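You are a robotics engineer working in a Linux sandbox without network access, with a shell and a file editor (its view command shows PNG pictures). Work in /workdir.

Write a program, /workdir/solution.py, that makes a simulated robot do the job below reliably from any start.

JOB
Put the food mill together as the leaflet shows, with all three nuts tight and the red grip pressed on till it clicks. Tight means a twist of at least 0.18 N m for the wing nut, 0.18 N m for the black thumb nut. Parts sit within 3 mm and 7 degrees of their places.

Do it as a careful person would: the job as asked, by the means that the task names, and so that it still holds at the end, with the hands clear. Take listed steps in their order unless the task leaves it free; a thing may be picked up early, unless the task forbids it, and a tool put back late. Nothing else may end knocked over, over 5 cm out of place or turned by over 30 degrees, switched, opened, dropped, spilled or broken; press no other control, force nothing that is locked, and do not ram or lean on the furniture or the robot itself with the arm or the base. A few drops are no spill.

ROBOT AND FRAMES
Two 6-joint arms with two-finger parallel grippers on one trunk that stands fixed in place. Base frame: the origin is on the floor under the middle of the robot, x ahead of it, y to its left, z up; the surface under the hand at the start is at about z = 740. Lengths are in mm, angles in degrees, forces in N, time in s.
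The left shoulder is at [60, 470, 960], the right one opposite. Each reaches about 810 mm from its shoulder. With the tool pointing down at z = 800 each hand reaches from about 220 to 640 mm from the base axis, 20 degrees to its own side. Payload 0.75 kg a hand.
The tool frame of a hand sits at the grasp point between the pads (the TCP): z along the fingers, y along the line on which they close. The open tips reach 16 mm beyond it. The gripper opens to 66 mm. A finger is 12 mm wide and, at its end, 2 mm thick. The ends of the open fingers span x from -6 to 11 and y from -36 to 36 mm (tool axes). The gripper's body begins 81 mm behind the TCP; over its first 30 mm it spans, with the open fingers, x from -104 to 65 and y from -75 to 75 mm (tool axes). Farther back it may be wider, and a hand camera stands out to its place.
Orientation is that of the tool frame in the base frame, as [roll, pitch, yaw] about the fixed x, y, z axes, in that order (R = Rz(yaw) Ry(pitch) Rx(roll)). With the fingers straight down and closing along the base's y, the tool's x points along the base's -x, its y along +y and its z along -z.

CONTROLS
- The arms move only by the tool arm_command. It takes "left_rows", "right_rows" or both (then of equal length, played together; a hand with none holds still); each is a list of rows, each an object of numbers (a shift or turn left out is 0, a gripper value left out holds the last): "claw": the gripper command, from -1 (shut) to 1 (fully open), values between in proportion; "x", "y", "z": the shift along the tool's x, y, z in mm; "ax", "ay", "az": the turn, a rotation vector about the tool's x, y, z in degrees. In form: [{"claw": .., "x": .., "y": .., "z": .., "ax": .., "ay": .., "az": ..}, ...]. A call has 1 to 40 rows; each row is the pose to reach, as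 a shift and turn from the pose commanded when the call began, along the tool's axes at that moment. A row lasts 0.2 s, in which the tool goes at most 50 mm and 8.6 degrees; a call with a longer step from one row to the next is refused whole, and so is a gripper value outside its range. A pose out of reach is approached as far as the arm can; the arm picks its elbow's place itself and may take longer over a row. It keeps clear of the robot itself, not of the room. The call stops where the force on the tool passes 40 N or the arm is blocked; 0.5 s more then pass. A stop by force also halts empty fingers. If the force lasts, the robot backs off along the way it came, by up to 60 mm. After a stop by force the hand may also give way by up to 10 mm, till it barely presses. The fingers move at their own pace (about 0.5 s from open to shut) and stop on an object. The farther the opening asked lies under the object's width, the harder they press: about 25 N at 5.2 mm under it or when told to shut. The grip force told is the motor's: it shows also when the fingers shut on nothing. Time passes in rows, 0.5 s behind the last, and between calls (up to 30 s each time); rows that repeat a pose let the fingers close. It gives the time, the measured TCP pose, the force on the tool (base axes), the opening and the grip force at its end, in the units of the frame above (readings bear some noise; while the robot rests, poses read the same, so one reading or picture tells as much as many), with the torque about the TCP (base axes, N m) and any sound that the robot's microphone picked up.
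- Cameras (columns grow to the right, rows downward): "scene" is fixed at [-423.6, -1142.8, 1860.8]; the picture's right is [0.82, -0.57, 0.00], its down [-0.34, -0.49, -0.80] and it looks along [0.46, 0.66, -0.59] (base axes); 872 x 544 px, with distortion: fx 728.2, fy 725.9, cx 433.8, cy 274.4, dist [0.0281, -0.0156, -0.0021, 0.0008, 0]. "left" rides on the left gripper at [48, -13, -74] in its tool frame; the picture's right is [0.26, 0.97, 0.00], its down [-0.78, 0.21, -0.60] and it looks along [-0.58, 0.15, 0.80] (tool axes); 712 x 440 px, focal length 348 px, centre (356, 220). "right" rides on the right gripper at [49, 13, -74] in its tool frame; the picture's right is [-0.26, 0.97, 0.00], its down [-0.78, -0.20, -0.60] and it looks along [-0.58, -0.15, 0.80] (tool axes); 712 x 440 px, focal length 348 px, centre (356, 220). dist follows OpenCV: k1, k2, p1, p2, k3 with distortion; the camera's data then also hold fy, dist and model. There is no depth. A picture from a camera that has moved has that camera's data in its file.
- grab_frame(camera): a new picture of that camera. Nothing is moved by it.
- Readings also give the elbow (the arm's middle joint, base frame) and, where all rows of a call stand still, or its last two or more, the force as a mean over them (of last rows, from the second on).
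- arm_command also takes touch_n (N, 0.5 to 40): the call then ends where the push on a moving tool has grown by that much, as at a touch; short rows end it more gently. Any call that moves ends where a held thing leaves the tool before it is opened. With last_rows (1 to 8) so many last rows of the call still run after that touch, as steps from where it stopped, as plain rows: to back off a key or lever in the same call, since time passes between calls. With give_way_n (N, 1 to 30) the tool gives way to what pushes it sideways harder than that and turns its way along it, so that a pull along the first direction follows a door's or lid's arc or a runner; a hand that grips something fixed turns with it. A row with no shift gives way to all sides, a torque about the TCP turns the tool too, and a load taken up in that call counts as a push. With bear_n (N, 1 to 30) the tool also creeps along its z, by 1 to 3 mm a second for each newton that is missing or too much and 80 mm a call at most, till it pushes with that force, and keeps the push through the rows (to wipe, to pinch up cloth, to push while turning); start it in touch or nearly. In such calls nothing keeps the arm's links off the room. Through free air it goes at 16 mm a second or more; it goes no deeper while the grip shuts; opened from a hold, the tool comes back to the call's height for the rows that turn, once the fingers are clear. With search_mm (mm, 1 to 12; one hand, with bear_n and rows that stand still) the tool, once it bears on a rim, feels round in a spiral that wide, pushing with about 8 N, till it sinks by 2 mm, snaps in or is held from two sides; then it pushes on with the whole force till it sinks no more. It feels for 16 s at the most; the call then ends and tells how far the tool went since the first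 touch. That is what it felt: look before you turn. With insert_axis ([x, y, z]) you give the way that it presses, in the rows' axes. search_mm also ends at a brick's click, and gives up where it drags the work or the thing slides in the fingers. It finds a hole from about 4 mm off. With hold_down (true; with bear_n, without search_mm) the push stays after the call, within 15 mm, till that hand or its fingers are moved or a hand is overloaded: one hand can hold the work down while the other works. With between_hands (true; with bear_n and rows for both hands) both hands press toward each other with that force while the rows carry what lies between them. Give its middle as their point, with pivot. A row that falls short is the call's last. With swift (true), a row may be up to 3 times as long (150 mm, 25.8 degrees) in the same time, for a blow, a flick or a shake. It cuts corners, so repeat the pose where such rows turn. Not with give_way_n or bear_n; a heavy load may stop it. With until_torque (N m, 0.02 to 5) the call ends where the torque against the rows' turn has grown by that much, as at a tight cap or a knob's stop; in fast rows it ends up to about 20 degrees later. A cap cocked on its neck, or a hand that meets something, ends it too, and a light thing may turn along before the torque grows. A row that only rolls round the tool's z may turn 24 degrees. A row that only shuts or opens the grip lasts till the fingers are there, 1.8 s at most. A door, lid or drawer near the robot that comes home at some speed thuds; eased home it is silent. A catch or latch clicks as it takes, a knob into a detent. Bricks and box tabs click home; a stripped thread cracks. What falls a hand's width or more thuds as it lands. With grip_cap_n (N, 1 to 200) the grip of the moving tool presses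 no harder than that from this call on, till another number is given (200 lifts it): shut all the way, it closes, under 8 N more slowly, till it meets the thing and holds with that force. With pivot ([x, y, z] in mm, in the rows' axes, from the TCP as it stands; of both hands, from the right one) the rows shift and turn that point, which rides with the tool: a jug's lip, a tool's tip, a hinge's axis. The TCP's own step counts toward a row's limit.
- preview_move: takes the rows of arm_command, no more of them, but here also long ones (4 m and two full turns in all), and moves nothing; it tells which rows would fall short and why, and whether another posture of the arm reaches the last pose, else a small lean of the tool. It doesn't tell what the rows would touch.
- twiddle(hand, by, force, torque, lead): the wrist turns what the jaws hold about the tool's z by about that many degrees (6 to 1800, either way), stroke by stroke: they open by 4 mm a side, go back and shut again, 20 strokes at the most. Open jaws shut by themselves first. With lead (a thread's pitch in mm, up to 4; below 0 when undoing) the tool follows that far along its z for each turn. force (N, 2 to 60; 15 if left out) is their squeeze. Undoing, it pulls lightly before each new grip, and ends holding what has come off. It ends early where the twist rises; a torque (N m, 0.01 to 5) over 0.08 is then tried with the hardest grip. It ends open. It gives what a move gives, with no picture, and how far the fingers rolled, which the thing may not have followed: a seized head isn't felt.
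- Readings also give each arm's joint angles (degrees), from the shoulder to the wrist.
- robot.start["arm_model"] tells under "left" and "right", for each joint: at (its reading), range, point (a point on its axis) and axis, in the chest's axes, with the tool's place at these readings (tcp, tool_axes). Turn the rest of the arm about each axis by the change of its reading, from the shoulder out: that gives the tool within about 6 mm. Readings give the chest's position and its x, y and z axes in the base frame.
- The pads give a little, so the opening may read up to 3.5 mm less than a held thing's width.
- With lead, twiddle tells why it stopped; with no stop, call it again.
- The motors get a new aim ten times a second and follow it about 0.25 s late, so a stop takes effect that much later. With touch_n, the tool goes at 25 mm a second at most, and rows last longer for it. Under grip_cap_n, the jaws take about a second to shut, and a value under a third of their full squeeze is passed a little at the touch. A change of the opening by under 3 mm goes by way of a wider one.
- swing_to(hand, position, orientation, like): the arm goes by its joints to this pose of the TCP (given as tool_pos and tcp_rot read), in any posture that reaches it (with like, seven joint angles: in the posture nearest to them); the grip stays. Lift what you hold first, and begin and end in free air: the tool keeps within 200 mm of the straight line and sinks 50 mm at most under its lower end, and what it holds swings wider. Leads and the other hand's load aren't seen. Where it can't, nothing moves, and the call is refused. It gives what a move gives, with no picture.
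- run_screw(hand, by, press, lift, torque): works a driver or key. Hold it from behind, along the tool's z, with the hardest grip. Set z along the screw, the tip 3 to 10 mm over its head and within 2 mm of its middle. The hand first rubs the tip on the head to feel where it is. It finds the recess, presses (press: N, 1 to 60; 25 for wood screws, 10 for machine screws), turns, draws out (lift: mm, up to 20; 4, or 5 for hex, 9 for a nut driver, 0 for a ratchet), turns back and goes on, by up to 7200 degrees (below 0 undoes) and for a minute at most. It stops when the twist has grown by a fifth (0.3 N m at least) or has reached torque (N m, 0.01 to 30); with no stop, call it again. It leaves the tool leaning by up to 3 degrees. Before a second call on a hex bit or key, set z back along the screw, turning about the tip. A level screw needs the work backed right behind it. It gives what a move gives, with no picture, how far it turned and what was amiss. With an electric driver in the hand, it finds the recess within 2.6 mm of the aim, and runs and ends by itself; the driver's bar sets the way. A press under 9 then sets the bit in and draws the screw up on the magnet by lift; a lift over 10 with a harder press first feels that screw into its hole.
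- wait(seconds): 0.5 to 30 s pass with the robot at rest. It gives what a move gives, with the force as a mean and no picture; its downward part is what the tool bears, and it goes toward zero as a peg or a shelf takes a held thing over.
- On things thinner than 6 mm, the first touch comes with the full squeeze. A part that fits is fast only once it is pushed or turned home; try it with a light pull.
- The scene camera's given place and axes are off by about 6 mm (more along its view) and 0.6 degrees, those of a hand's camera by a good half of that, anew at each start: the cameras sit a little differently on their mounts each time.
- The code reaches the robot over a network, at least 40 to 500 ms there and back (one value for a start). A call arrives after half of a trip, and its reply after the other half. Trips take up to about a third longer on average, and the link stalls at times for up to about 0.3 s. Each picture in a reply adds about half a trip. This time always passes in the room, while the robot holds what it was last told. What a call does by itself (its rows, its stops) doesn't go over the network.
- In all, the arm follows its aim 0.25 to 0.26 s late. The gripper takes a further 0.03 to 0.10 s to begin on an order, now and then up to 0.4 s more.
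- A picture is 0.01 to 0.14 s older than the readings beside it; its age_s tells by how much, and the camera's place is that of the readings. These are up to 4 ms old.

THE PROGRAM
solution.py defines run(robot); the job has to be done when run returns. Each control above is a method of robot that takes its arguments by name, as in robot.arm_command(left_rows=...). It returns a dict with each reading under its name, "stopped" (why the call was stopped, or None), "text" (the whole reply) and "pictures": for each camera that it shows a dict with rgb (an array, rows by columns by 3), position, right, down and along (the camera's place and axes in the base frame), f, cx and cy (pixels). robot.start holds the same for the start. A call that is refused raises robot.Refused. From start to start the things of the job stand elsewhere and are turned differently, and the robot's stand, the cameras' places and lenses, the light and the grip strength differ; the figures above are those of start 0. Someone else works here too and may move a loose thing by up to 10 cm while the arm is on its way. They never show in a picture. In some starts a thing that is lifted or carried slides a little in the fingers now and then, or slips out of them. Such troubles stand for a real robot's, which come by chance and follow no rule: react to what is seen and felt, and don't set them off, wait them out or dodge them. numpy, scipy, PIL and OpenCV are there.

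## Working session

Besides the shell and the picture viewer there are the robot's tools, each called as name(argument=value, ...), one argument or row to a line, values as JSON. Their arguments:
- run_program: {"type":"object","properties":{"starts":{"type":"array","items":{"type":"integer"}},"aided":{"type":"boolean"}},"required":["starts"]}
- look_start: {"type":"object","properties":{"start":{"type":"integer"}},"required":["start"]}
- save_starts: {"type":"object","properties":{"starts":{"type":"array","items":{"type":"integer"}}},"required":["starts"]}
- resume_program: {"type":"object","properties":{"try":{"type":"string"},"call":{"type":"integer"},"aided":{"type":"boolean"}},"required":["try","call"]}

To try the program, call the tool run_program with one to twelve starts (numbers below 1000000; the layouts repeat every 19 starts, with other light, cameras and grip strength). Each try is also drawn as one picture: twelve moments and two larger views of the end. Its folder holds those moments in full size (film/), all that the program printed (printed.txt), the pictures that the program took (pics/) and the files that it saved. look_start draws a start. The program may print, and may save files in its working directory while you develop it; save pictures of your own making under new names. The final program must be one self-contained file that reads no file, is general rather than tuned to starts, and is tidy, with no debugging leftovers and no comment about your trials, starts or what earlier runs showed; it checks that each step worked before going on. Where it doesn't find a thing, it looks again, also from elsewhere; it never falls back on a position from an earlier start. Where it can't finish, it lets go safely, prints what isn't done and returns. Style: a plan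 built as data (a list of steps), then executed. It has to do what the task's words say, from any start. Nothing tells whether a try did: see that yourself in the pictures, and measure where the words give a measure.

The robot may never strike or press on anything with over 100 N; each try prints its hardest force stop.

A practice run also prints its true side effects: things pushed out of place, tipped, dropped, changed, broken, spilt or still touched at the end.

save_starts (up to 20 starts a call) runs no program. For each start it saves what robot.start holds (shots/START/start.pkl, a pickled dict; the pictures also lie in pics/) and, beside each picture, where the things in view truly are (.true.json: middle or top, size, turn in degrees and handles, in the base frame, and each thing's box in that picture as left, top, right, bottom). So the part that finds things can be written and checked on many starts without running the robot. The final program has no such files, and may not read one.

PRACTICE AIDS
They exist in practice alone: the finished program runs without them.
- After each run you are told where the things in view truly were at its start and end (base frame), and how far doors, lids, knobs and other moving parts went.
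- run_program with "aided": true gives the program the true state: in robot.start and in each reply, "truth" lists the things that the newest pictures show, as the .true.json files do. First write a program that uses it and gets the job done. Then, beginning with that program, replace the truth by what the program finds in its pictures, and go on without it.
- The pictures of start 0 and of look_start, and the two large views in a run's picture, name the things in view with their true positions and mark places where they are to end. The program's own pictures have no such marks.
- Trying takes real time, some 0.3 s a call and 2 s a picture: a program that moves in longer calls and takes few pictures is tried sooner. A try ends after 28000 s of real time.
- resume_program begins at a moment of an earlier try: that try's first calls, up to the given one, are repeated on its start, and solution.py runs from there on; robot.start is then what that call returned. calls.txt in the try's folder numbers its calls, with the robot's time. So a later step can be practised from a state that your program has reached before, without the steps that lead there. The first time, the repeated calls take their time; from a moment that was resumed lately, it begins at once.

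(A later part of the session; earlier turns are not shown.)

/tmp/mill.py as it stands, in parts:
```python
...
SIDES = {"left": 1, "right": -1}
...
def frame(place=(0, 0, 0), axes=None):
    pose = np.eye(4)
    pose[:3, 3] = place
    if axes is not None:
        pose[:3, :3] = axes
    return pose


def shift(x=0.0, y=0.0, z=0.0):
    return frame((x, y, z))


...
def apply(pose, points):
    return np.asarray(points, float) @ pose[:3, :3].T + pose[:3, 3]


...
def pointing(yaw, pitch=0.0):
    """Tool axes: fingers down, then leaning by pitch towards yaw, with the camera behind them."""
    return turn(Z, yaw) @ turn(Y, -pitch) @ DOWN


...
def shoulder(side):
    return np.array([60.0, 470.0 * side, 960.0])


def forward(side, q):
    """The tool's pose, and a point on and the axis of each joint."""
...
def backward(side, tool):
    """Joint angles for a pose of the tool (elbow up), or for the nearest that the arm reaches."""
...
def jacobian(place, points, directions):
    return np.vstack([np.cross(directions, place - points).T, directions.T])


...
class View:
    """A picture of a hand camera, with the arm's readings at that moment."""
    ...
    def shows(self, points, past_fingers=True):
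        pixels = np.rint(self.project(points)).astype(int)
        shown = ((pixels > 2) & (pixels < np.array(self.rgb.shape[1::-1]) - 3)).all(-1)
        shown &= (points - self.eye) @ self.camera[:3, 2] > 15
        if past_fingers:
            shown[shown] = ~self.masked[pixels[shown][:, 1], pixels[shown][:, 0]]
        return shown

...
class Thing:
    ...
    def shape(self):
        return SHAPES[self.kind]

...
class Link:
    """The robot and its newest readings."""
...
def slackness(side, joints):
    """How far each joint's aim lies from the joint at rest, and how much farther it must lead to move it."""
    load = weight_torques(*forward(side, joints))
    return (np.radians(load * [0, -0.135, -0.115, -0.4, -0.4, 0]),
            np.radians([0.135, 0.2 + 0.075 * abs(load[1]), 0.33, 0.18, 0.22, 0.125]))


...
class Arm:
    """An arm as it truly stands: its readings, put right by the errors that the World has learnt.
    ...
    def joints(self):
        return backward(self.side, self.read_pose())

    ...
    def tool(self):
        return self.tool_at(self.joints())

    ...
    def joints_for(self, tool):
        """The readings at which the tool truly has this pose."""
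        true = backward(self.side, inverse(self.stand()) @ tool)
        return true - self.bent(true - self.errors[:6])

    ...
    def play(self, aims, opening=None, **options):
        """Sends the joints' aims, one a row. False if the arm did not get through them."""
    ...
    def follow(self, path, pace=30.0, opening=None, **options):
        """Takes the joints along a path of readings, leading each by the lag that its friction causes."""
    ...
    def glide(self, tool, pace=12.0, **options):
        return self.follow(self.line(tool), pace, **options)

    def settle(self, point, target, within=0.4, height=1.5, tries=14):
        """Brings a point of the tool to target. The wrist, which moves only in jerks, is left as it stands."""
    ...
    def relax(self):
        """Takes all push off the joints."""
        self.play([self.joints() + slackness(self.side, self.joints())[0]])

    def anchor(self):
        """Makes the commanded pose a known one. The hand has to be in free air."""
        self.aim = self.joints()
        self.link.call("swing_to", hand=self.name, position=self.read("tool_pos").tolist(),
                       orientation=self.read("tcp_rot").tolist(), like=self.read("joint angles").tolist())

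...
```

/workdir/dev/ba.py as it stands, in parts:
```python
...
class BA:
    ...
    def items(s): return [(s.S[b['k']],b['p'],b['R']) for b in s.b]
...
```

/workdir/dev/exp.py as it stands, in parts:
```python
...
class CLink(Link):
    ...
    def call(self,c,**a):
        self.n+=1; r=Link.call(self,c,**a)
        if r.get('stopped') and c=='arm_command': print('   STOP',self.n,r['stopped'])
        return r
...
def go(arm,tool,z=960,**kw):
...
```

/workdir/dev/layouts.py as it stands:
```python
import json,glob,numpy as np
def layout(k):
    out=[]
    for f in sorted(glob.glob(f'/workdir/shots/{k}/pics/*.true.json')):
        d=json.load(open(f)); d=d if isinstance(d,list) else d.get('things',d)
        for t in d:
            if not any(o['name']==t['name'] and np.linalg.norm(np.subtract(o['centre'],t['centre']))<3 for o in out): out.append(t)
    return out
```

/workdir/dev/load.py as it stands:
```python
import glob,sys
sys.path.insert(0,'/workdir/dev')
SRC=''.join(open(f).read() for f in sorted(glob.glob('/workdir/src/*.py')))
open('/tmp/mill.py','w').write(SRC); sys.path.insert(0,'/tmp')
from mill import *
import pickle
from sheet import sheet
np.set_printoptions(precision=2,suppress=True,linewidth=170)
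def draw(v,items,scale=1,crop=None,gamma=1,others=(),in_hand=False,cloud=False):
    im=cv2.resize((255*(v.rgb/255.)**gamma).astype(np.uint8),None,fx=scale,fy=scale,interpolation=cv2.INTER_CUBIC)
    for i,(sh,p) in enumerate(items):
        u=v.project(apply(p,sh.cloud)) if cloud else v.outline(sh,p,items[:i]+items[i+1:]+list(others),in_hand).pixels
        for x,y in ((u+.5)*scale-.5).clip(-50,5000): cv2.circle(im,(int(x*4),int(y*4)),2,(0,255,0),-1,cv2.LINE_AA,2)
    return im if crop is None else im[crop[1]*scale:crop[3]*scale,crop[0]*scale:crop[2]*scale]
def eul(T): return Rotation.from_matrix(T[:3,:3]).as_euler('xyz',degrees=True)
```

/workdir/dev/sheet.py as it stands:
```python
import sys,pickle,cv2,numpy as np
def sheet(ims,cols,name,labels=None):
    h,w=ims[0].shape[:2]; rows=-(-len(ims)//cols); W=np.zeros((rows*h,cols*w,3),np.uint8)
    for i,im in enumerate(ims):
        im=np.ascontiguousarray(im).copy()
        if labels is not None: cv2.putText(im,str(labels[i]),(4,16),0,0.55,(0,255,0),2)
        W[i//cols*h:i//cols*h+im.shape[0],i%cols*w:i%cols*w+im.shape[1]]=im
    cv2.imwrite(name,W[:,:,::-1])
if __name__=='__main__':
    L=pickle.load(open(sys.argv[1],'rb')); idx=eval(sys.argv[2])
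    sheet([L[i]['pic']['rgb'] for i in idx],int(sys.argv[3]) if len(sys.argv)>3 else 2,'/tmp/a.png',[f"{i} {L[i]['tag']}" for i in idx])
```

View /tmp/a.png

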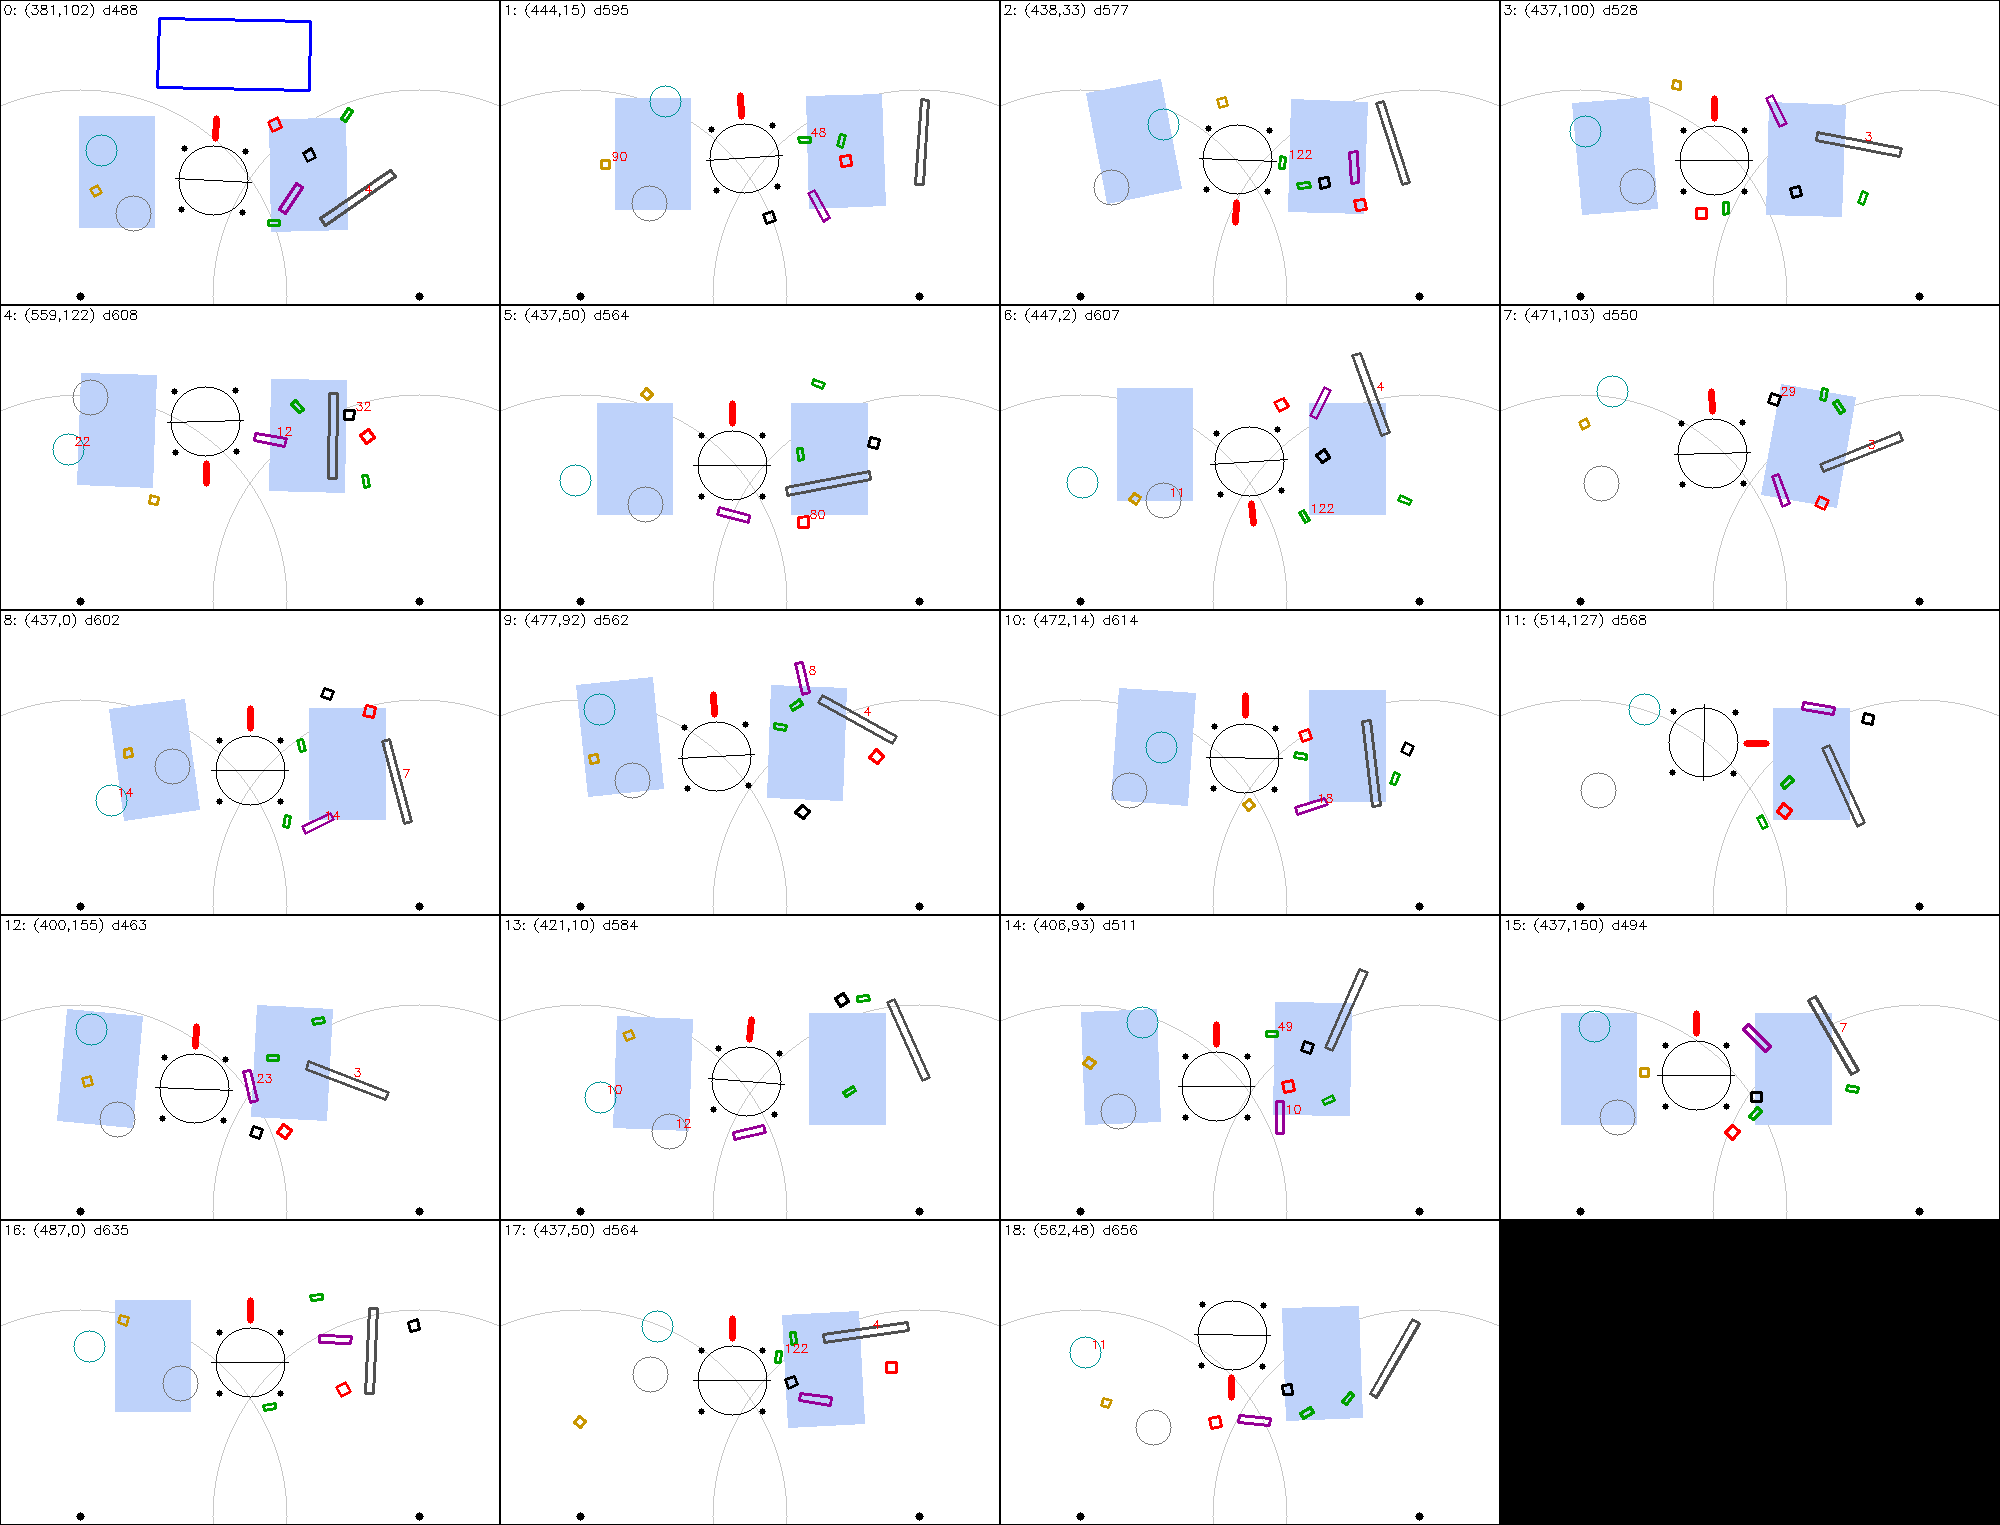

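```bash
cd /workdir && cat > solution.py <<'E'
import sys; sys.path.insert(0,'/workdir/dev')
from exp import *
def run(robot):
    link=CLink(robot); arms={h:Arm(link,h) for h in SIDES}
    rng=np.random.default_rng(1)
    for a in arms.values(): a.anchor()
    go(arms['right'],frame((300,-500,1050))@DOWN)
    for h in ('left','right'):
        a=arms[h]
        for k in range(9):
            tl=[0,25,45][k%3]; d=[400,520,570][k//3]+200*np.sin(np.radians(tl)); sw=-a.side*rng.uniform(45,65)
            p=shoulder(a.side)+d*np.array([np.cos(np.radians(sw)),np.sin(np.radians(sw)),0]); p[2]=rng.uniform(925,945)
            T=frame(p)@pointing(sw+rng.uniform(-20,20),tl)
            go(a,shift(z=40)@T,z=980); a.glide(T)
            q=a.joints(); J=jacobian(p,*forward(a.side,q)[1:]); down=np.linalg.solve(J,[0,0,-1,0,0,0])
            sag,fr=slackness(a.side,q)
            way=np.sign(down)*[0,1,1,0,0,0]; way[0]=1
            out=[p-a.tool()[:3,3]]
            for it in range(4):
                q=a.joints(); miss=p-a.tool()[:3,3]
                aim=a.aim.copy(); step=np.linalg.solve(J[:3,:3],miss)
                if it==0: aim[:3]=(q+sag+way*fr)[:3]+step
                else: aim[:3]+=step
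                back=aim-way*(2*fr+np.radians([.35,.7,.7,0,0,0]))
                a.play([back,back,(back+aim)/2,aim]); out.append(p-a.tool()[:3,3])
            print(h,tl,int(np.linalg.norm(apply(T,(0,0,-200))-shoulder(a.side))),' '.join('%.1f/%.1f'%(np.hypot(*m[:2]),m[2]) for m in out),np.degrees(a.aim-a.joints()-sag)[:3],np.degrees(fr*way)[:3])
        go(a,frame((300,a.side*500,1050))@DOWN)
E
```

```text
(no output)
```

run_program(
  starts=[5,7],
  aided=true,
)

```text
start 5: the program crashed; ended at 123 s after 60 calls; force stops 0; side effects: none; picture: runs/024_start5/film.png
truly, at the start (base frame, mm): food mill hopper middle [476.0, 50.0, 806.0], turned -90.0 degrees; sieve disc middle [329.0, 289.0, 758.0], turned 123.0 degrees; mill paddle middle [395.0, 484.0, 791.0], turned -46.0 degrees; spacer sleeve middle [635.0, 287.0, 761.0], turned -41.0 degrees; bridge bar middle [388.0, -218.0, 753.0], turned -79.0 degrees; mill crank middle [300.0, 45.0, 752.0], turned 77.0 degrees; wing nut middle [663.0, -190.0, 748.0], turned 70.0 degrees; wing nut middle [469.0, -141.0, 757.0], turned -175.0 degrees; black thumb nut middle [500.0, -344.0, 748.0], turned -12.0 degrees; red crank grip middle [280.0, -149.0, 753.0], turned -88.0 degrees; blue drying board middle [456.0, -220.0, 744.0], turned -90.0 degrees; blue drying board middle [456.0, 320.0, 753.0], turned -90.0 degrees
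truly, at the end (base frame, mm): food mill hopper middle [476.0, 50.0, 806.0], turned -90.0 degrees; sieve disc middle [329.0, 289.0, 758.0], turned 123.0 degrees; mill paddle middle [395.0, 484.0, 791.0], turned -46.0 degrees; spacer sleeve middle [635.0, 287.0, 761.0], turned -41.0 degrees; bridge bar middle [388.0, -218.0, 753.0], turned -79.0 degrees; mill crank middle [300.0, 45.0, 752.0], turned 77.0 degrees; wing nut middle [663.0, -190.0, 748.0], turned 70.0 degrees; wing nut middle [469.0, -141.0, 757.0], turned -175.0 degrees; black thumb nut middle [500.0, -344.0, 748.0], turned -12.0 degrees; red crank grip middle [280.0, -149.0, 753.0], turned -88.0 degrees; blue drying board middle [456.0, -220.0, 744.0], turned -90.0 degrees
left 0 440 1.1/-0.9 1.1/0.0 1.4/0.2 1.3/-0.4 2.2/0.2 [0.38 0.78 0.19] [0.14 0.68 0.33]
left 25 428 0.5/-1.0 1.6/-1.0 0.3/-0.3 1.2/0.4 2.2/-0.1 [-0.05  0.6   0.54] [0.14 0.71 0.33]
left 45 416 0.8/0.6 1.1/0.2 1.1/-0.5 0.3/0.6 0.6/-1.2 [0.19 0.77 0.35] [0.14 0.74 0.33]
left 0 550 1.4/-0.2 1.0/0.4 2.0/0.6 1.3/-0.5 0.8/-0.5 [ 0.25  1.13 -0.11] [0.14 0.87 0.33]
left 25 545 1.6/0.1 2.6/-1.1 2.6/-0.4 0.8/1.9 1.3/-0.4 [0.19 0.82 0.43] [0.14 0.89 0.33]
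left 45 531 0.9/-0.4 1.6/-0.2 1.4/-0.0 0.4/-2.2 0.8/0.8 [0.15 0.88 0.5 ] [0.14 0.92 0.33]
left 0 594 0.5/-0.7 2.2/0.3 0.4/0.2 0.3/1.1 1.0/-1.5 [ 0.27 -0.74 -0.12] [ 0.14 -0.95  0.33]
left 25 596 2.9/-17.7 24.0/-15.3 19.7/-10.2 15.4/-9.1 10.8/5.3 [0.   1.42 0.5 ] [ 0.14 -0.99  0.33]
Traceback (most recent call last):
  File "solution.py", line 25, in run
    a.play([back,back,(back+aim)/2,aim]); out.append(p-a.tool()[:3,3])
    ~~~~~~^^^^^^^^^^^^^^^^^^^^^^^^^^^^^^
  File "/tmp/mill.py", line 751, in play
    reply = self.link.call("arm_command", **{f"{self.name}_rows": self.rows(batch, opening)}, **options)
  File "/workdir/dev/exp.py", line 9, in call
    self.n+=1; r=Link.call(self,c,**a)
                 ~~~~~~~~~^^^^^^^^^^^^
  File "/tmp/mill.py", line 662, in call
    raise Trouble(f"{control} was refused: {refusal}") from None
mill.Trouble: arm_command was refused: row 1 steps farther than a row can; nothing moved

start 7: the program crashed; ended at 287 s after 125 calls; force stops 0; side effects: none; picture: runs/024_start7/film.png
truly, at the start (base frame, mm): food mill hopper middle [510.0, 104.0, 806.0], turned -89.0 degrees; sieve disc middle [388.0, 413.0, 758.0], turned -172.0 degrees; mill paddle middle [642.0, 383.0, 800.0], turned 144.0 degrees; spacer sleeve middle [553.0, 460.0, 770.0], turned -65.0 degrees; bridge bar middle [474.0, -310.0, 750.0], turned -68.0 degrees; mill crank middle [369.0, -86.0, 761.0], turned -160.0 degrees; wing nut middle [600.0, -248.0, 757.0], turned -144.0 degrees; wing nut middle [634.0, -205.0, 757.0], turned 170.0 degrees; black thumb nut middle [621.0, -69.0, 754.0], turned 161.0 degrees; red crank grip middle [334.0, -200.0, 768.0], turned -24.0 degrees; blue drying board middle [492.0, -163.0, 744.0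], turned -100.0 degrees
truly, at the end (base frame, mm): food mill hopper middle [510.0, 104.0, 806.0], turned -89.0 degrees; sieve disc middle [388.0, 413.0, 758.0], turned -172.0 degrees; mill paddle middle [642.0, 383.0, 800.0], turned 144.0 degrees; spacer sleeve middle [553.0, 460.0, 770.0], turned -65.0 degrees; bridge bar middle [474.0, -310.0, 750.0], turned -68.0 degrees; mill crank middle [369.0, -86.0, 761.0], turned -160.0 degrees; wing nut middle [600.0, -248.0, 757.0], turned -144.0 degrees; wing nut middle [634.0, -205.0, 757.0], turned 170.0 degrees; black thumb nut middle [621.0, -69.0, 754.0], turned 161.0 degrees; red crank grip middle [334.0, -200.0, 768.0], turned -24.0 degrees; blue drying board middle [520.0, 371.0, 753.0], turned -92.0 degrees; blue drying board middle [492.0, -163.0, 744.0], turned -100.0 degrees; mill leaflet middle [830.0, 87.0, 873.0], turned -93.0 degrees
left 0 440 0.2/0.0 0.3/0.8 0.8/-2.1 0.9/0.4 1.1/0.0 [0.28 0.88 0.22] [0.14 0.68 0.33]
left 25 428 0.7/-0.4 2.9/-0.4 0.2/-1.3 1.6/1.0 0.7/0.0 [0.22 0.74 0.16] [0.14 0.71 0.33]
left 45 416 1.2/-0.2 1.9/0.3 0.8/-1.2 1.7/1.1 0.9/-0.5 [0.08 0.78 0.32] [0.14 0.74 0.33]
left 0 550 0.9/-0.4 1.9/-0.6 1.7/0.7 1.1/-0.8 0.7/-0.9 [0.25 0.68 0.99] [0.14 0.87 0.33]
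left 25 545 0.8/0.1 0.7/1.1 2.2/-1.1 1.5/-1.3 0.5/2.4 [0.3  0.92 0.01] [0.14 0.89 0.33]
left 45 531 1.1/0.3 0.8/-1.3 0.1/-2.6 1.6/1.2 0.8/4.0 [ 0.03  1.1  -0.31] [0.14 0.92 0.33]
left 0 594 1.1/-0.5 1.0/0.8 1.3/-1.0 1.4/-0.2 0.3/0.5 [ 0.12 -0.65 -0.3 ] [ 0.14 -0.95  0.33]
left 25 596 1.3/-1.0 3.8/0.5 0.5/0.0 0.4/2.3 1.2/-0.4 [ 0.2  -0.91 -0.04] [ 0.14 -0.98  0.33]
left 45 582 1.8/-0.0 1.1/1.4 2.5/-2.0 0.2/0.5 2.4/2.4 [0.08 0.64 0.5 ] [0.14 0.99 0.33]
right 0 433 0.6/-0.6 0.6/-0.3 2.2/-0.5 1.8/0.2 1.8/1.1 [0.23 0.46 0.54] [0.14 0.68 0.33]
right 25 427 0.4/-0.4 1.6/0.4 0.9/-1.9 1.5/1.3 1.4/-0.3 [0.41 0.77 0.2 ] [0.14 0.71 0.33]
right 45 424 0.5/-0.4 1.7/-0.0 0.9/0.3 1.7/-1.1 1.4/-0.2 [0.36 0.94 0.21] [0.14 0.75 0.33]
right 0 548 0.8/-0.1 0.4/-0.7 0.7/-0.2 1.3/-0.3 2.5/1.8 [-0.1   1.23 -0.4 ] [0.14 0.87 0.33]
right 25 546 0.5/-0.4 1.9/0.7 2.6/-1.8 1.6/0.5 1.4/0.4 [0.06 0.87 0.37] [0.14 0.89 0.33]
right 45 536 0.8/-0.3 1.3/-0.8 1.0/-1.7 1.6/1.3 1.1/0.2 [0.24 0.68 0.63] [0.14 0.92 0.33]
right 0 596 0.8/-0.9 0.8/0.4 2.1/-1.0 1.6/3.6 1.0/-2.2 [ 0.32 -1.11  0.48] [ 0.14 -0.95  0.33]
right 25 593 2.8/-19.2 28.7/-10.7 28.1/-12.0 18.7/-8.1 14.5/-1.1 [0.   1.41 0.5 ] [ 0.14 -0.98  0.33]
Traceback (most recent call last):
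  File "solution.py", line 25, in run
    a.play([back,back,(back+aim)/2,aim]); out.append(p-a.tool()[:3,3])
    ~~~~~~^^^^^^^^^^^^^^^^^^^^^^^^^^^^^^
  File "/tmp/mill.py", line 751, in play
    reply = self.link.call("arm_command", **{f"{self.name}_rows": self.rows(batch, opening)}, **options)
  File "/workdir/dev/exp.py", line 9, in call
    self.n+=1; r=Link.call(self,c,**a)
                 ~~~~~~~~~^^^^^^^^^^^^
  File "/tmp/mill.py", line 662, in call
    raise Trouble(f"{control} was refused: {refusal}") from None
mill.Trouble: arm_command was refused: row 1 steps farther than a row can; nothing moved
```

```bash
cd /workdir
cat > /tmp/t.py <<'E'
import sys; sys.path.insert(0,'/workdir/dev')
from load import *
from layouts import *
import collections
sz=collections.defaultdict(set)
for k in range(19):
    for t in layout(k): sz[t['name']].add(tuple(t['size']))
print(dict(sz))
SURVEY=[(290,380,1060,-5,-5),(420,340,1050,-20,-5),(520,420,1020,-5,5),(440,440,1030,-95,0),(430,230,1030,-85,0),(430,130,1010,-35,15),(320,80,1000,-100,-5),(520,250,1000,-175,-8),
(330,330,930,50,0),(570,290,930,-30,20),(330,110,930,-55,25),(450,470,930,-130,20)]
s0=pickle.load(open('/workdir/shots/0/start.pkl','rb'))
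class Rb: start=s0
link=Link(Rb); arms={h:Arm(link,h) for h in SIDES}
g=np.stack(np.meshgrid(np.arange(900,150,-5),np.arange(650,-650,-5),[745.],indexing='ij'),-1)[:,:,0]
cnt=np.zeros(g.shape[:2]); ims=[]
for h,a in arms.items():
    for x,y,z,yaw,p in SURVEY:
        T=frame((x,y*a.side,z))@pointing(yaw*a.side,p); q=backward(a.side,T)
        if h=='left': print(np.degrees(q).round(),int(np.linalg.norm(apply(T,(0,0,-200))-shoulder(a.side))))
        link.reading=dict(s0,**{h+'_tool_pos':T[:3,3],h+'_tcp_rot':eul(T)})
        v=View(s0['pictures'][h],a); m=v.shows(g)&(np.linalg.norm(g-v.eye,axis=-1)<560); cnt+=m
        if h=='left': ims.append(np.dstack([m*255]*3).astype(np.uint8))
im=cv2.applyColorMap(np.uint8(np.clip(cnt*25,0,255)),cv2.COLORMAP_JET)[:,:,::-1].copy()
cv2.rectangle(im,(26,36),(234,132),(255,255,255),1)
sheet([cv2.resize(i,None,fx=1.5,fy=1.5) for i in ims+[im]],4,'/tmp/a.png'); print(cnt[36:132,26:234].min(),np.percentile(cnt[36:132,26:234],[5,25,50]))
E
python /tmp/t.py
```

```text
{'food mill hopper': {(236.0, 272.0, 132.0)}, 'sieve disc': {(100.0, 100.0, 19.0)}, 'mill paddle': {(92.0, 92.0, 102.0)}, 'spacer sleeve': {(22.0, 22.0, 42.0)}, 'bridge bar': {(236.0, 22.0, 8.0)}, 'mill crank': {(87.0, 20.0, 24.0)}, 'wing nut': {(32.0, 14.0, 17.0)}, 'black thumb nut': {(26.0, 26.0, 17.0)}, 'red crank grip': {(28.0, 28.0, 38.0)}, 'blue drying board': {(210.0, 310.0, 9.0), (210.0, 310.0, 27.0)}, 'mill leaflet': {(420.0, 193.0, 265.0)}}
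[ 20. -18. 109.   1.  94.  15.] 398
[20.  8. 82. -0. 95. -0.] 493
[ 6. 17. 75. -0. 83.  1.] 515
[  5.   4.  90.   0.  85. -90.] 467
[ 33.  16.  74.   0.  90. -52.] 517
[43. 19. 76. -2. 71.  9.] 512
[ 58.  25.  66.  -3.  92. -42.] 537
[  27.   26.   65.   -4.   82. -147.] 541
[ 27.  -5. 121.  -0.  63.  77.] 348
[ 18.  26.  80.   5.  54. -14.] 499
[ 53.   8. 110.   2.  38.  -3.] 395
[  -7.   19.   91.   14.   84. -140.] 464
1.0 [3. 4. 6.]
```

View /tmp/a.png

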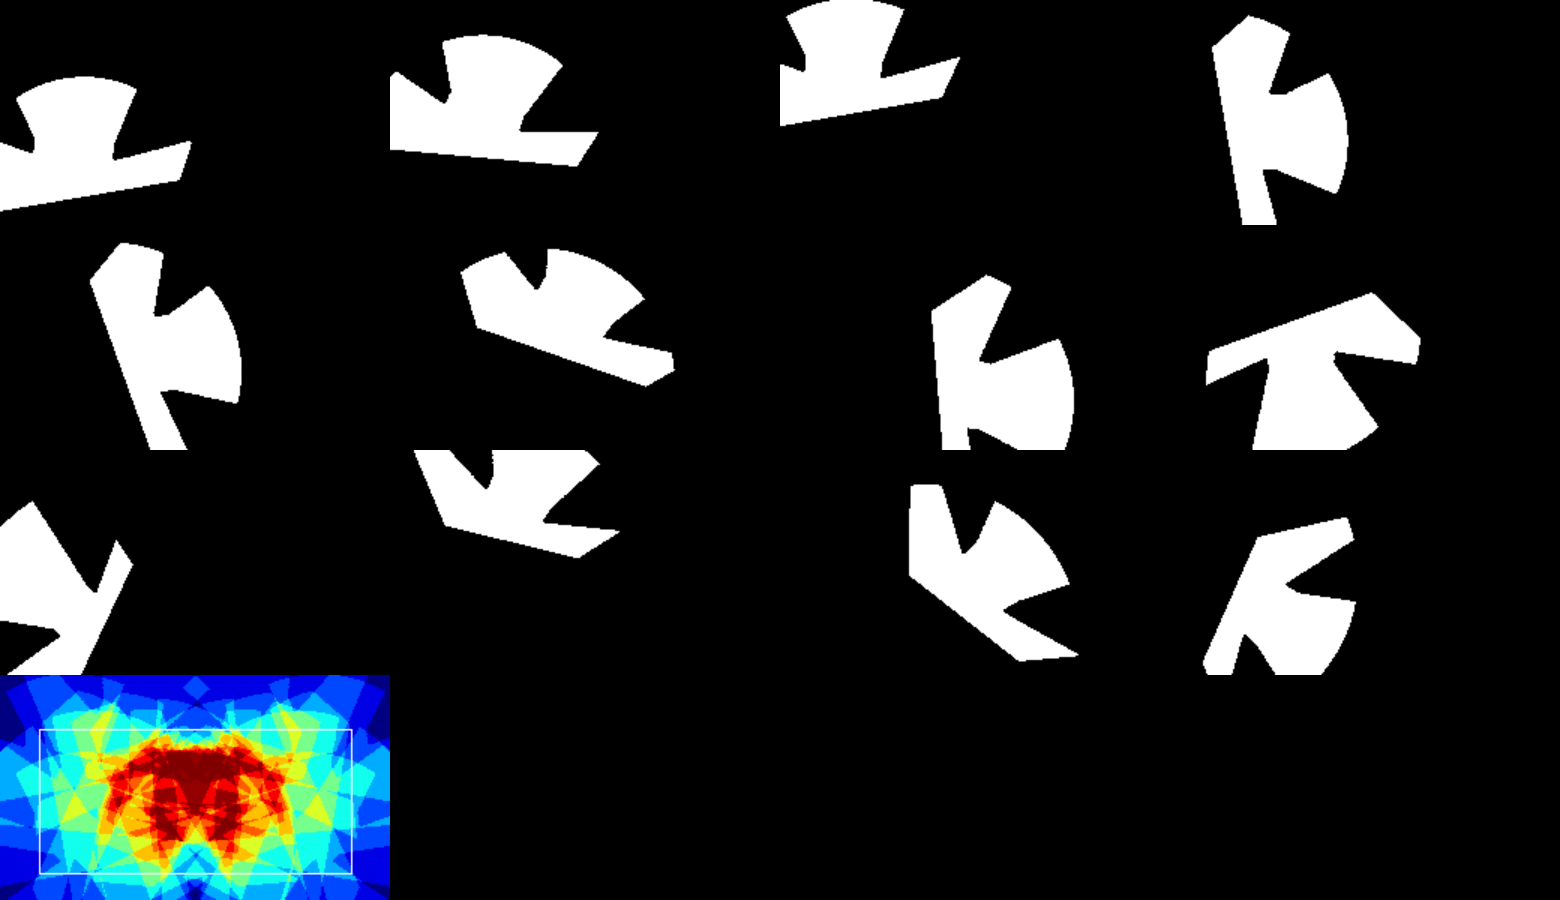

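```bash
cd /workdir && mkdir -p data && cat > solution.py <<'E'
import sys,os; sys.path.insert(0,'/workdir/dev')
from exp import *
SURVEY=[(290,380,1060,-5,-5),(420,340,1050,-20,-5),(520,420,1020,-5,5),(440,440,1030,-95,0),(430,230,1030,-85,0),(430,130,1010,-35,15),(300,220,1010,-105,-5),(520,250,1000,-175,-8),
(330,300,935,65,20),(570,290,935,-30,20),(300,110,935,-70,10),(450,470,935,-130,20)]
def run(robot):
    link=CLink(robot); arms={h:Arm(link,h) for h in SIDES}; out=[]; tr=list(robot.start['truth'])
    for a in arms.values(): a.anchor(); go(a,frame((270,a.side*480,1080))@DOWN,pace=40)
    for h,a in arms.items():
        for x,y,z,yaw,p in SURVEY:
            T=frame((x,y*a.side,z))@pointing(yaw*a.side,p)
            if not a.follow(list(np.linspace(a.joints(),a.joints_for(T),6)[1:]),pace=40): print('!!',link.reading['text'][:300])
            r=link.call('grab_frame',camera=h); tr+=r.get('truth',[])
            out.append((h,r['pictures'][h],{k:v for k,v in link.reading.items() if k not in('pictures','truth')}))
        go(a,frame((270,a.side*480,1080))@DOWN,pace=40)
    st=dict(robot.start); st['pictures']={h:{k:v for k,v in st['pictures'][h].items() if k!='rgb'} for h in SIDES}
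    pickle.dump((st,out,tr),open('/workdir/data/survey%s.pkl'%os.getcwd().split('start')[-1],'wb'))
E
```

```text
(no output)
```

run_program(
  starts=[1,2,4,6],
  aided=true,
)

```text
start 1: the program ran to its end; ended at 114 s after 61 calls; force stops 0; side effects: none; picture: runs/025_start1/film.png
truly, at the start (base frame, mm): food mill hopper middle [483.0, 18.0, 806.0], turned -86.0 degrees; sieve disc middle [318.0, 280.0, 758.0], turned 105.0 degrees; mill paddle middle [602.0, 234.0, 800.0], turned -50.0 degrees; spacer sleeve middle [426.0, 401.0, 751.0], turned 2.0 degrees; bridge bar middle [488.0, -478.0, 744.0], turned -4.0 degrees; mill crank middle [312.0, -192.0, 761.0], turned -151.0 degrees; wing nut middle [494.0, -152.0, 752.0], turned 91.0 degrees; wing nut middle [492.0, -255.0, 757.0], turned 166.0 degrees; black thumb nut middle [280.0, -54.0, 748.0], turned 17.0 degrees; red crank grip middle [436.0, -267.0, 768.0], turned 95.0 degrees; blue drying board middle [456.0, 270.0, 753.0], turned -90.0 degrees; blue drying board middle [463.0, -266.0, 744.0], turned -88.0 degrees
truly, at the end (base frame, mm): food mill hopper middle [483.0, 18.0, 806.0], turned -86.0 degrees; sieve disc middle [318.0, 280.0, 758.0], turned 105.0 degrees; mill paddle middle [602.0, 234.0, 800.0], turned -50.0 degrees; spacer sleeve middle [426.0, 401.0, 751.0], turned 2.0 degrees; bridge bar middle [488.0, -478.0, 744.0], turned -4.0 degrees; mill crank middle [312.0, -192.0, 761.0], turned -151.0 degrees; wing nut middle [494.0, -152.0, 752.0], turned 91.0 degrees; wing nut middle [492.0, -255.0, 757.0], turned 166.0 degrees; black thumb nut middle [280.0, -54.0, 748.0], turned 17.0 degrees; red crank grip middle [436.0, -267.0, 768.0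], turned 95.0 degrees; blue drying board middle [456.0, 270.0, 753.0], turned -90.0 degrees; blue drying board middle [463.0, -266.0, 744.0], turned -88.0 degrees

start 2: the program ran to its end; ended at 127 s after 61 calls; force stops 0; side effects: none; picture: runs/025_start2/film.png
truly, at the start (base frame, mm): food mill hopper middle [400.0, 35.0, 806.0], turned 88.0 degrees; sieve disc middle [363.0, 384.0, 758.0], turned -118.0 degrees; mill paddle middle [538.0, 241.0, 800.0], turned 93.0 degrees; spacer sleeve middle [598.0, 76.0, 761.0], turned -167.0 degrees; bridge bar middle [486.0, -397.0, 744.0], turned 18.0 degrees; mill crank middle [418.0, -290.0, 761.0], turned 3.0 degrees; wing nut middle [431.0, -91.0, 746.0], turned 173.0 degrees; wing nut middle [368.0, -150.0, 757.0], turned 99.0 degrees; black thumb nut middle [376.0, -207.0, 757.0], turned 10.0 degrees; red crank grip middle [314.0, -307.0, 768.0], turned -173.0 degrees; blue drying board middle [448.0, -216.0, 744.0], turned -92.0 degrees; blue drying board middle [491.0, 322.0, 753.0], turned -79.0 degrees
truly, at the end (base frame, mm): food mill hopper middle [400.0, 35.0, 806.0], turned 88.0 degrees; sieve disc middle [363.0, 384.0, 758.0], turned -118.0 degrees; mill paddle middle [538.0, 241.0, 800.0], turned 93.0 degrees; spacer sleeve middle [598.0, 76.0, 761.0], turned -167.0 degrees; bridge bar middle [486.0, -397.0, 744.0], turned 18.0 degrees; mill crank middle [418.0, -290.0, 761.0], turned 3.0 degrees; wing nut middle [431.0, -91.0, 746.0], turned 173.0 degrees; wing nut middle [368.0, -150.0, 757.0], turned 99.0 degrees; black thumb nut middle [376.0, -207.0, 757.0], turned 10.0 degrees; red crank grip middle [314.0, -307.0, 768.0], turned -173.0 degrees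; blue drying board middle [491.0, 322.0, 753.0], turned -79.0 degrees

start 4: the program ran to its end; ended at 111 s after 61 calls; force stops 0; side effects: none; picture: runs/025_start4/film.png
truly, at the start (base frame, mm): food mill hopper middle [521.0, 122.0, 806.0], turned 91.0 degrees; sieve disc middle [627.0, 444.0, 758.0], turned 107.0 degrees; mill paddle middle [481.0, 505.0, 793.0], turned -147.0 degrees; spacer sleeve middle [341.0, 267.0, 761.0], turned -11.0 degrees; bridge bar middle [519.0, -231.0, 753.0], turned -1.0 degrees; mill crank middle [509.0, -56.0, 761.0], turned -100.0 degrees; wing nut middle [394.0, -322.0, 748.0], turned 10.0 degrees; wing nut middle [601.0, -132.0, 757.0], turned -137.0 degrees; black thumb nut middle [578.0, -276.0, 754.0], turned -93.0 degrees; red crank grip middle [517.0, -327.0, 759.0], turned 37.0 degrees; blue drying board middle [520.0, -161.0, 744.0], turned -91.0 degrees; blue drying board middle [535.0, 369.0, 753.0], turned -92.0 degrees
truly, at the end (base frame, mm): food mill hopper middle [521.0, 122.0, 806.0], turned 91.0 degrees; sieve disc middle [627.0, 444.0, 758.0], turned 107.0 degrees; mill paddle middle [481.0, 505.0, 793.0], turned -147.0 degrees; spacer sleeve middle [341.0, 267.0, 761.0], turned -11.0 degrees; bridge bar middle [519.0, -231.0, 753.0], turned -1.0 degrees; mill crank middle [509.0, -56.0, 761.0], turned -100.0 degrees; wing nut middle [394.0, -322.0, 748.0], turned 10.0 degrees; wing nut middle [601.0, -132.0, 757.0], turned -137.0 degrees; black thumb nut middle [578.0, -276.0, 754.0], turned -93.0 degrees; red crank grip middle [517.0, -327.0, 759.0], turned 37.0 degrees; blue drying board middle [535.0, 369.0, 753.0], turned -92.0 degrees

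start 6: the program ran to its end; ended at 144 s after 61 calls; force stops 0; side effects: none; picture: runs/025_start6/film.png
truly, at the start (base frame, mm): food mill hopper middle [409.0, 0.0, 806.0], turned 94.0 degrees; sieve disc middle [340.0, 241.0, 758.0], turned 90.0 degrees; mill paddle middle [390.0, 465.0, 791.0], turned -67.0 degrees; spacer sleeve middle [345.0, 319.0, 770.0], turned 145.0 degrees; bridge bar middle [635.0, -336.0, 751.0], turned -160.0 degrees; mill crank middle [612.0, -196.0, 761.0], turned -26.0 degrees; wing nut middle [296.0, -152.0, 746.0], turned 31.0 degrees; wing nut middle [341.0, -430.0, 748.0], turned -112.0 degrees; black thumb nut middle [463.0, -204.0, 757.0], turned 36.0 degrees; red crank grip middle [606.0, -87.0, 759.0], turned -152.0 degrees; blue drying board middle [456.0, -270.0, 744.0], turned -90.0 degrees; blue drying board middle [496.0, 264.0, 753.0], turned -90.0 degrees
truly, at the end (base frame, mm): food mill hopper middle [409.0, 0.0, 806.0], turned 94.0 degrees; sieve disc middle [340.0, 241.0, 758.0], turned 90.0 degrees; mill paddle middle [390.0, 465.0, 791.0], turned -67.0 degrees; spacer sleeve middle [345.0, 319.0, 770.0], turned 145.0 degrees; bridge bar middle [635.0, -336.0, 751.0], turned -160.0 degrees; mill crank middle [612.0, -196.0, 761.0], turned -26.0 degrees; wing nut middle [296.0, -152.0, 746.0], turned 31.0 degrees; wing nut middle [341.0, -430.0, 748.0], turned -112.0 degrees; black thumb nut middle [463.0, -204.0, 757.0], turned 36.0 degrees; blue drying board middle [456.0, -270.0, 744.0], turned -90.0 degrees
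```

```bash
cd /workdir; ls -la data; df -h . | tail -1; du -sh runs; cat dev/t1.py
```

```text
total 88508
drwxr-xr-x 2 agent agent     4096 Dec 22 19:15 .
drwxr-xr-x 9 agent agent     4096 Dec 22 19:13 ..
-rw-r--r-- 1 agent agent 22655970 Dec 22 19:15 survey1.pkl
-rw-r--r-- 1 agent agent 22653818 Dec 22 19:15 survey2.pkl
-rw-r--r-- 1 agent agent 22653920 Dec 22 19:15 survey4.pkl
-rw-r--r-- 1 agent agent 22653487 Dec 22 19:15 survey6.pkl
/dev/vda        252G  2.0G   80G   3% /
386M	runs
from load import *
import time
L=pickle.load(open('runs/003_start0/log.pkl','rb')); L2=pickle.load(open('runs/004_start0/log.pkl','rb'))
P,B,D,use,C,Q=pickle.load(open('dev/ba3.pkl','rb'))
class Link: reading=pickle.load(open('shots/0/start.pkl','rb'))
link=Link(); arms={h:Arm(link,h) for h in SIDES}
names={'board':'board','hopper':'hopper','wing':'wing nut','thumb':'thumb nut'}
W=World(list(arms.values()),{f"{b['k']}{j}":names.get(b['k'],b['k']) for j,b in enumerate(B)})
for t,b in zip(W.things.values(),B): W.put(t,frame(b['p'],b['R']),b['sig']+spread(.1,.02))
def view(l): link.reading=l['read']; return View(l['pic'],arms[l['cam']])
t0=time.time()
for l in L2[3:6]+L2[9:12]:
    v=view(l); W.update([v],[],(12,12,8,6,4,3,2,1.5,1.2) if l['tag']=='f65.9' else (2,1.5,1.2),own_fingers=True); print(v.arm.errors[18:21])
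print(time.time()-t0)
first=[23,25,1,48,50,45]
for i in first+[i for i in use if i not in first]:
    v=view(L[i]); k=use.index(i); cam=frame(*P[k]); seeds=[]
    e=difference(v.camera,cam); e[3:]=np.degrees(e[3:])
    if i in first: t=W['hopper2']; seeds=[(v,t,v.camera@inverse(cam)@t.pose)]
    th=[t for t in W.known() if len(v.outline(t.shape,v.camera@inverse(cam)@t.pose).points)>20]
    s=W.update([v],th,seeds=seeds,own_fingers=True)
    print(i,'pred err',e,np.array(list(s.values())))
print(time.time()-t0)
for a in arms.values(): e=a.errors; print(np.degrees(e[:12]),e[12:15],np.degrees(e[15:18]),e[18:21],np.degrees(e[21:]))
pickle.dump(({h:a.errors for h,a in arms.items()},W.covariance[:48,:48],{n:t.pose for n,t in W.things.items()}),open('dev/cal0.pkl','wb'))
ims=[]
for i in (15,17,19):
    v=view(L2[i]); ims.append(draw(v,arms['left'].bulk(),2,(220,110,576,330+110),.6,cloud=True)[:440*2][::1])
for i in (4,6,13):
    v=view(L2[i]); im=draw(v,fingers(v.tool,v.opening),1,None,.55,in_hand=True); im[v.masked&~grown(v.masked,-1)]=255,0,0; ims.append(im)
sheet([cv2.resize(x,(475,440)) for x in ims],3,'/tmp/a.png')
```

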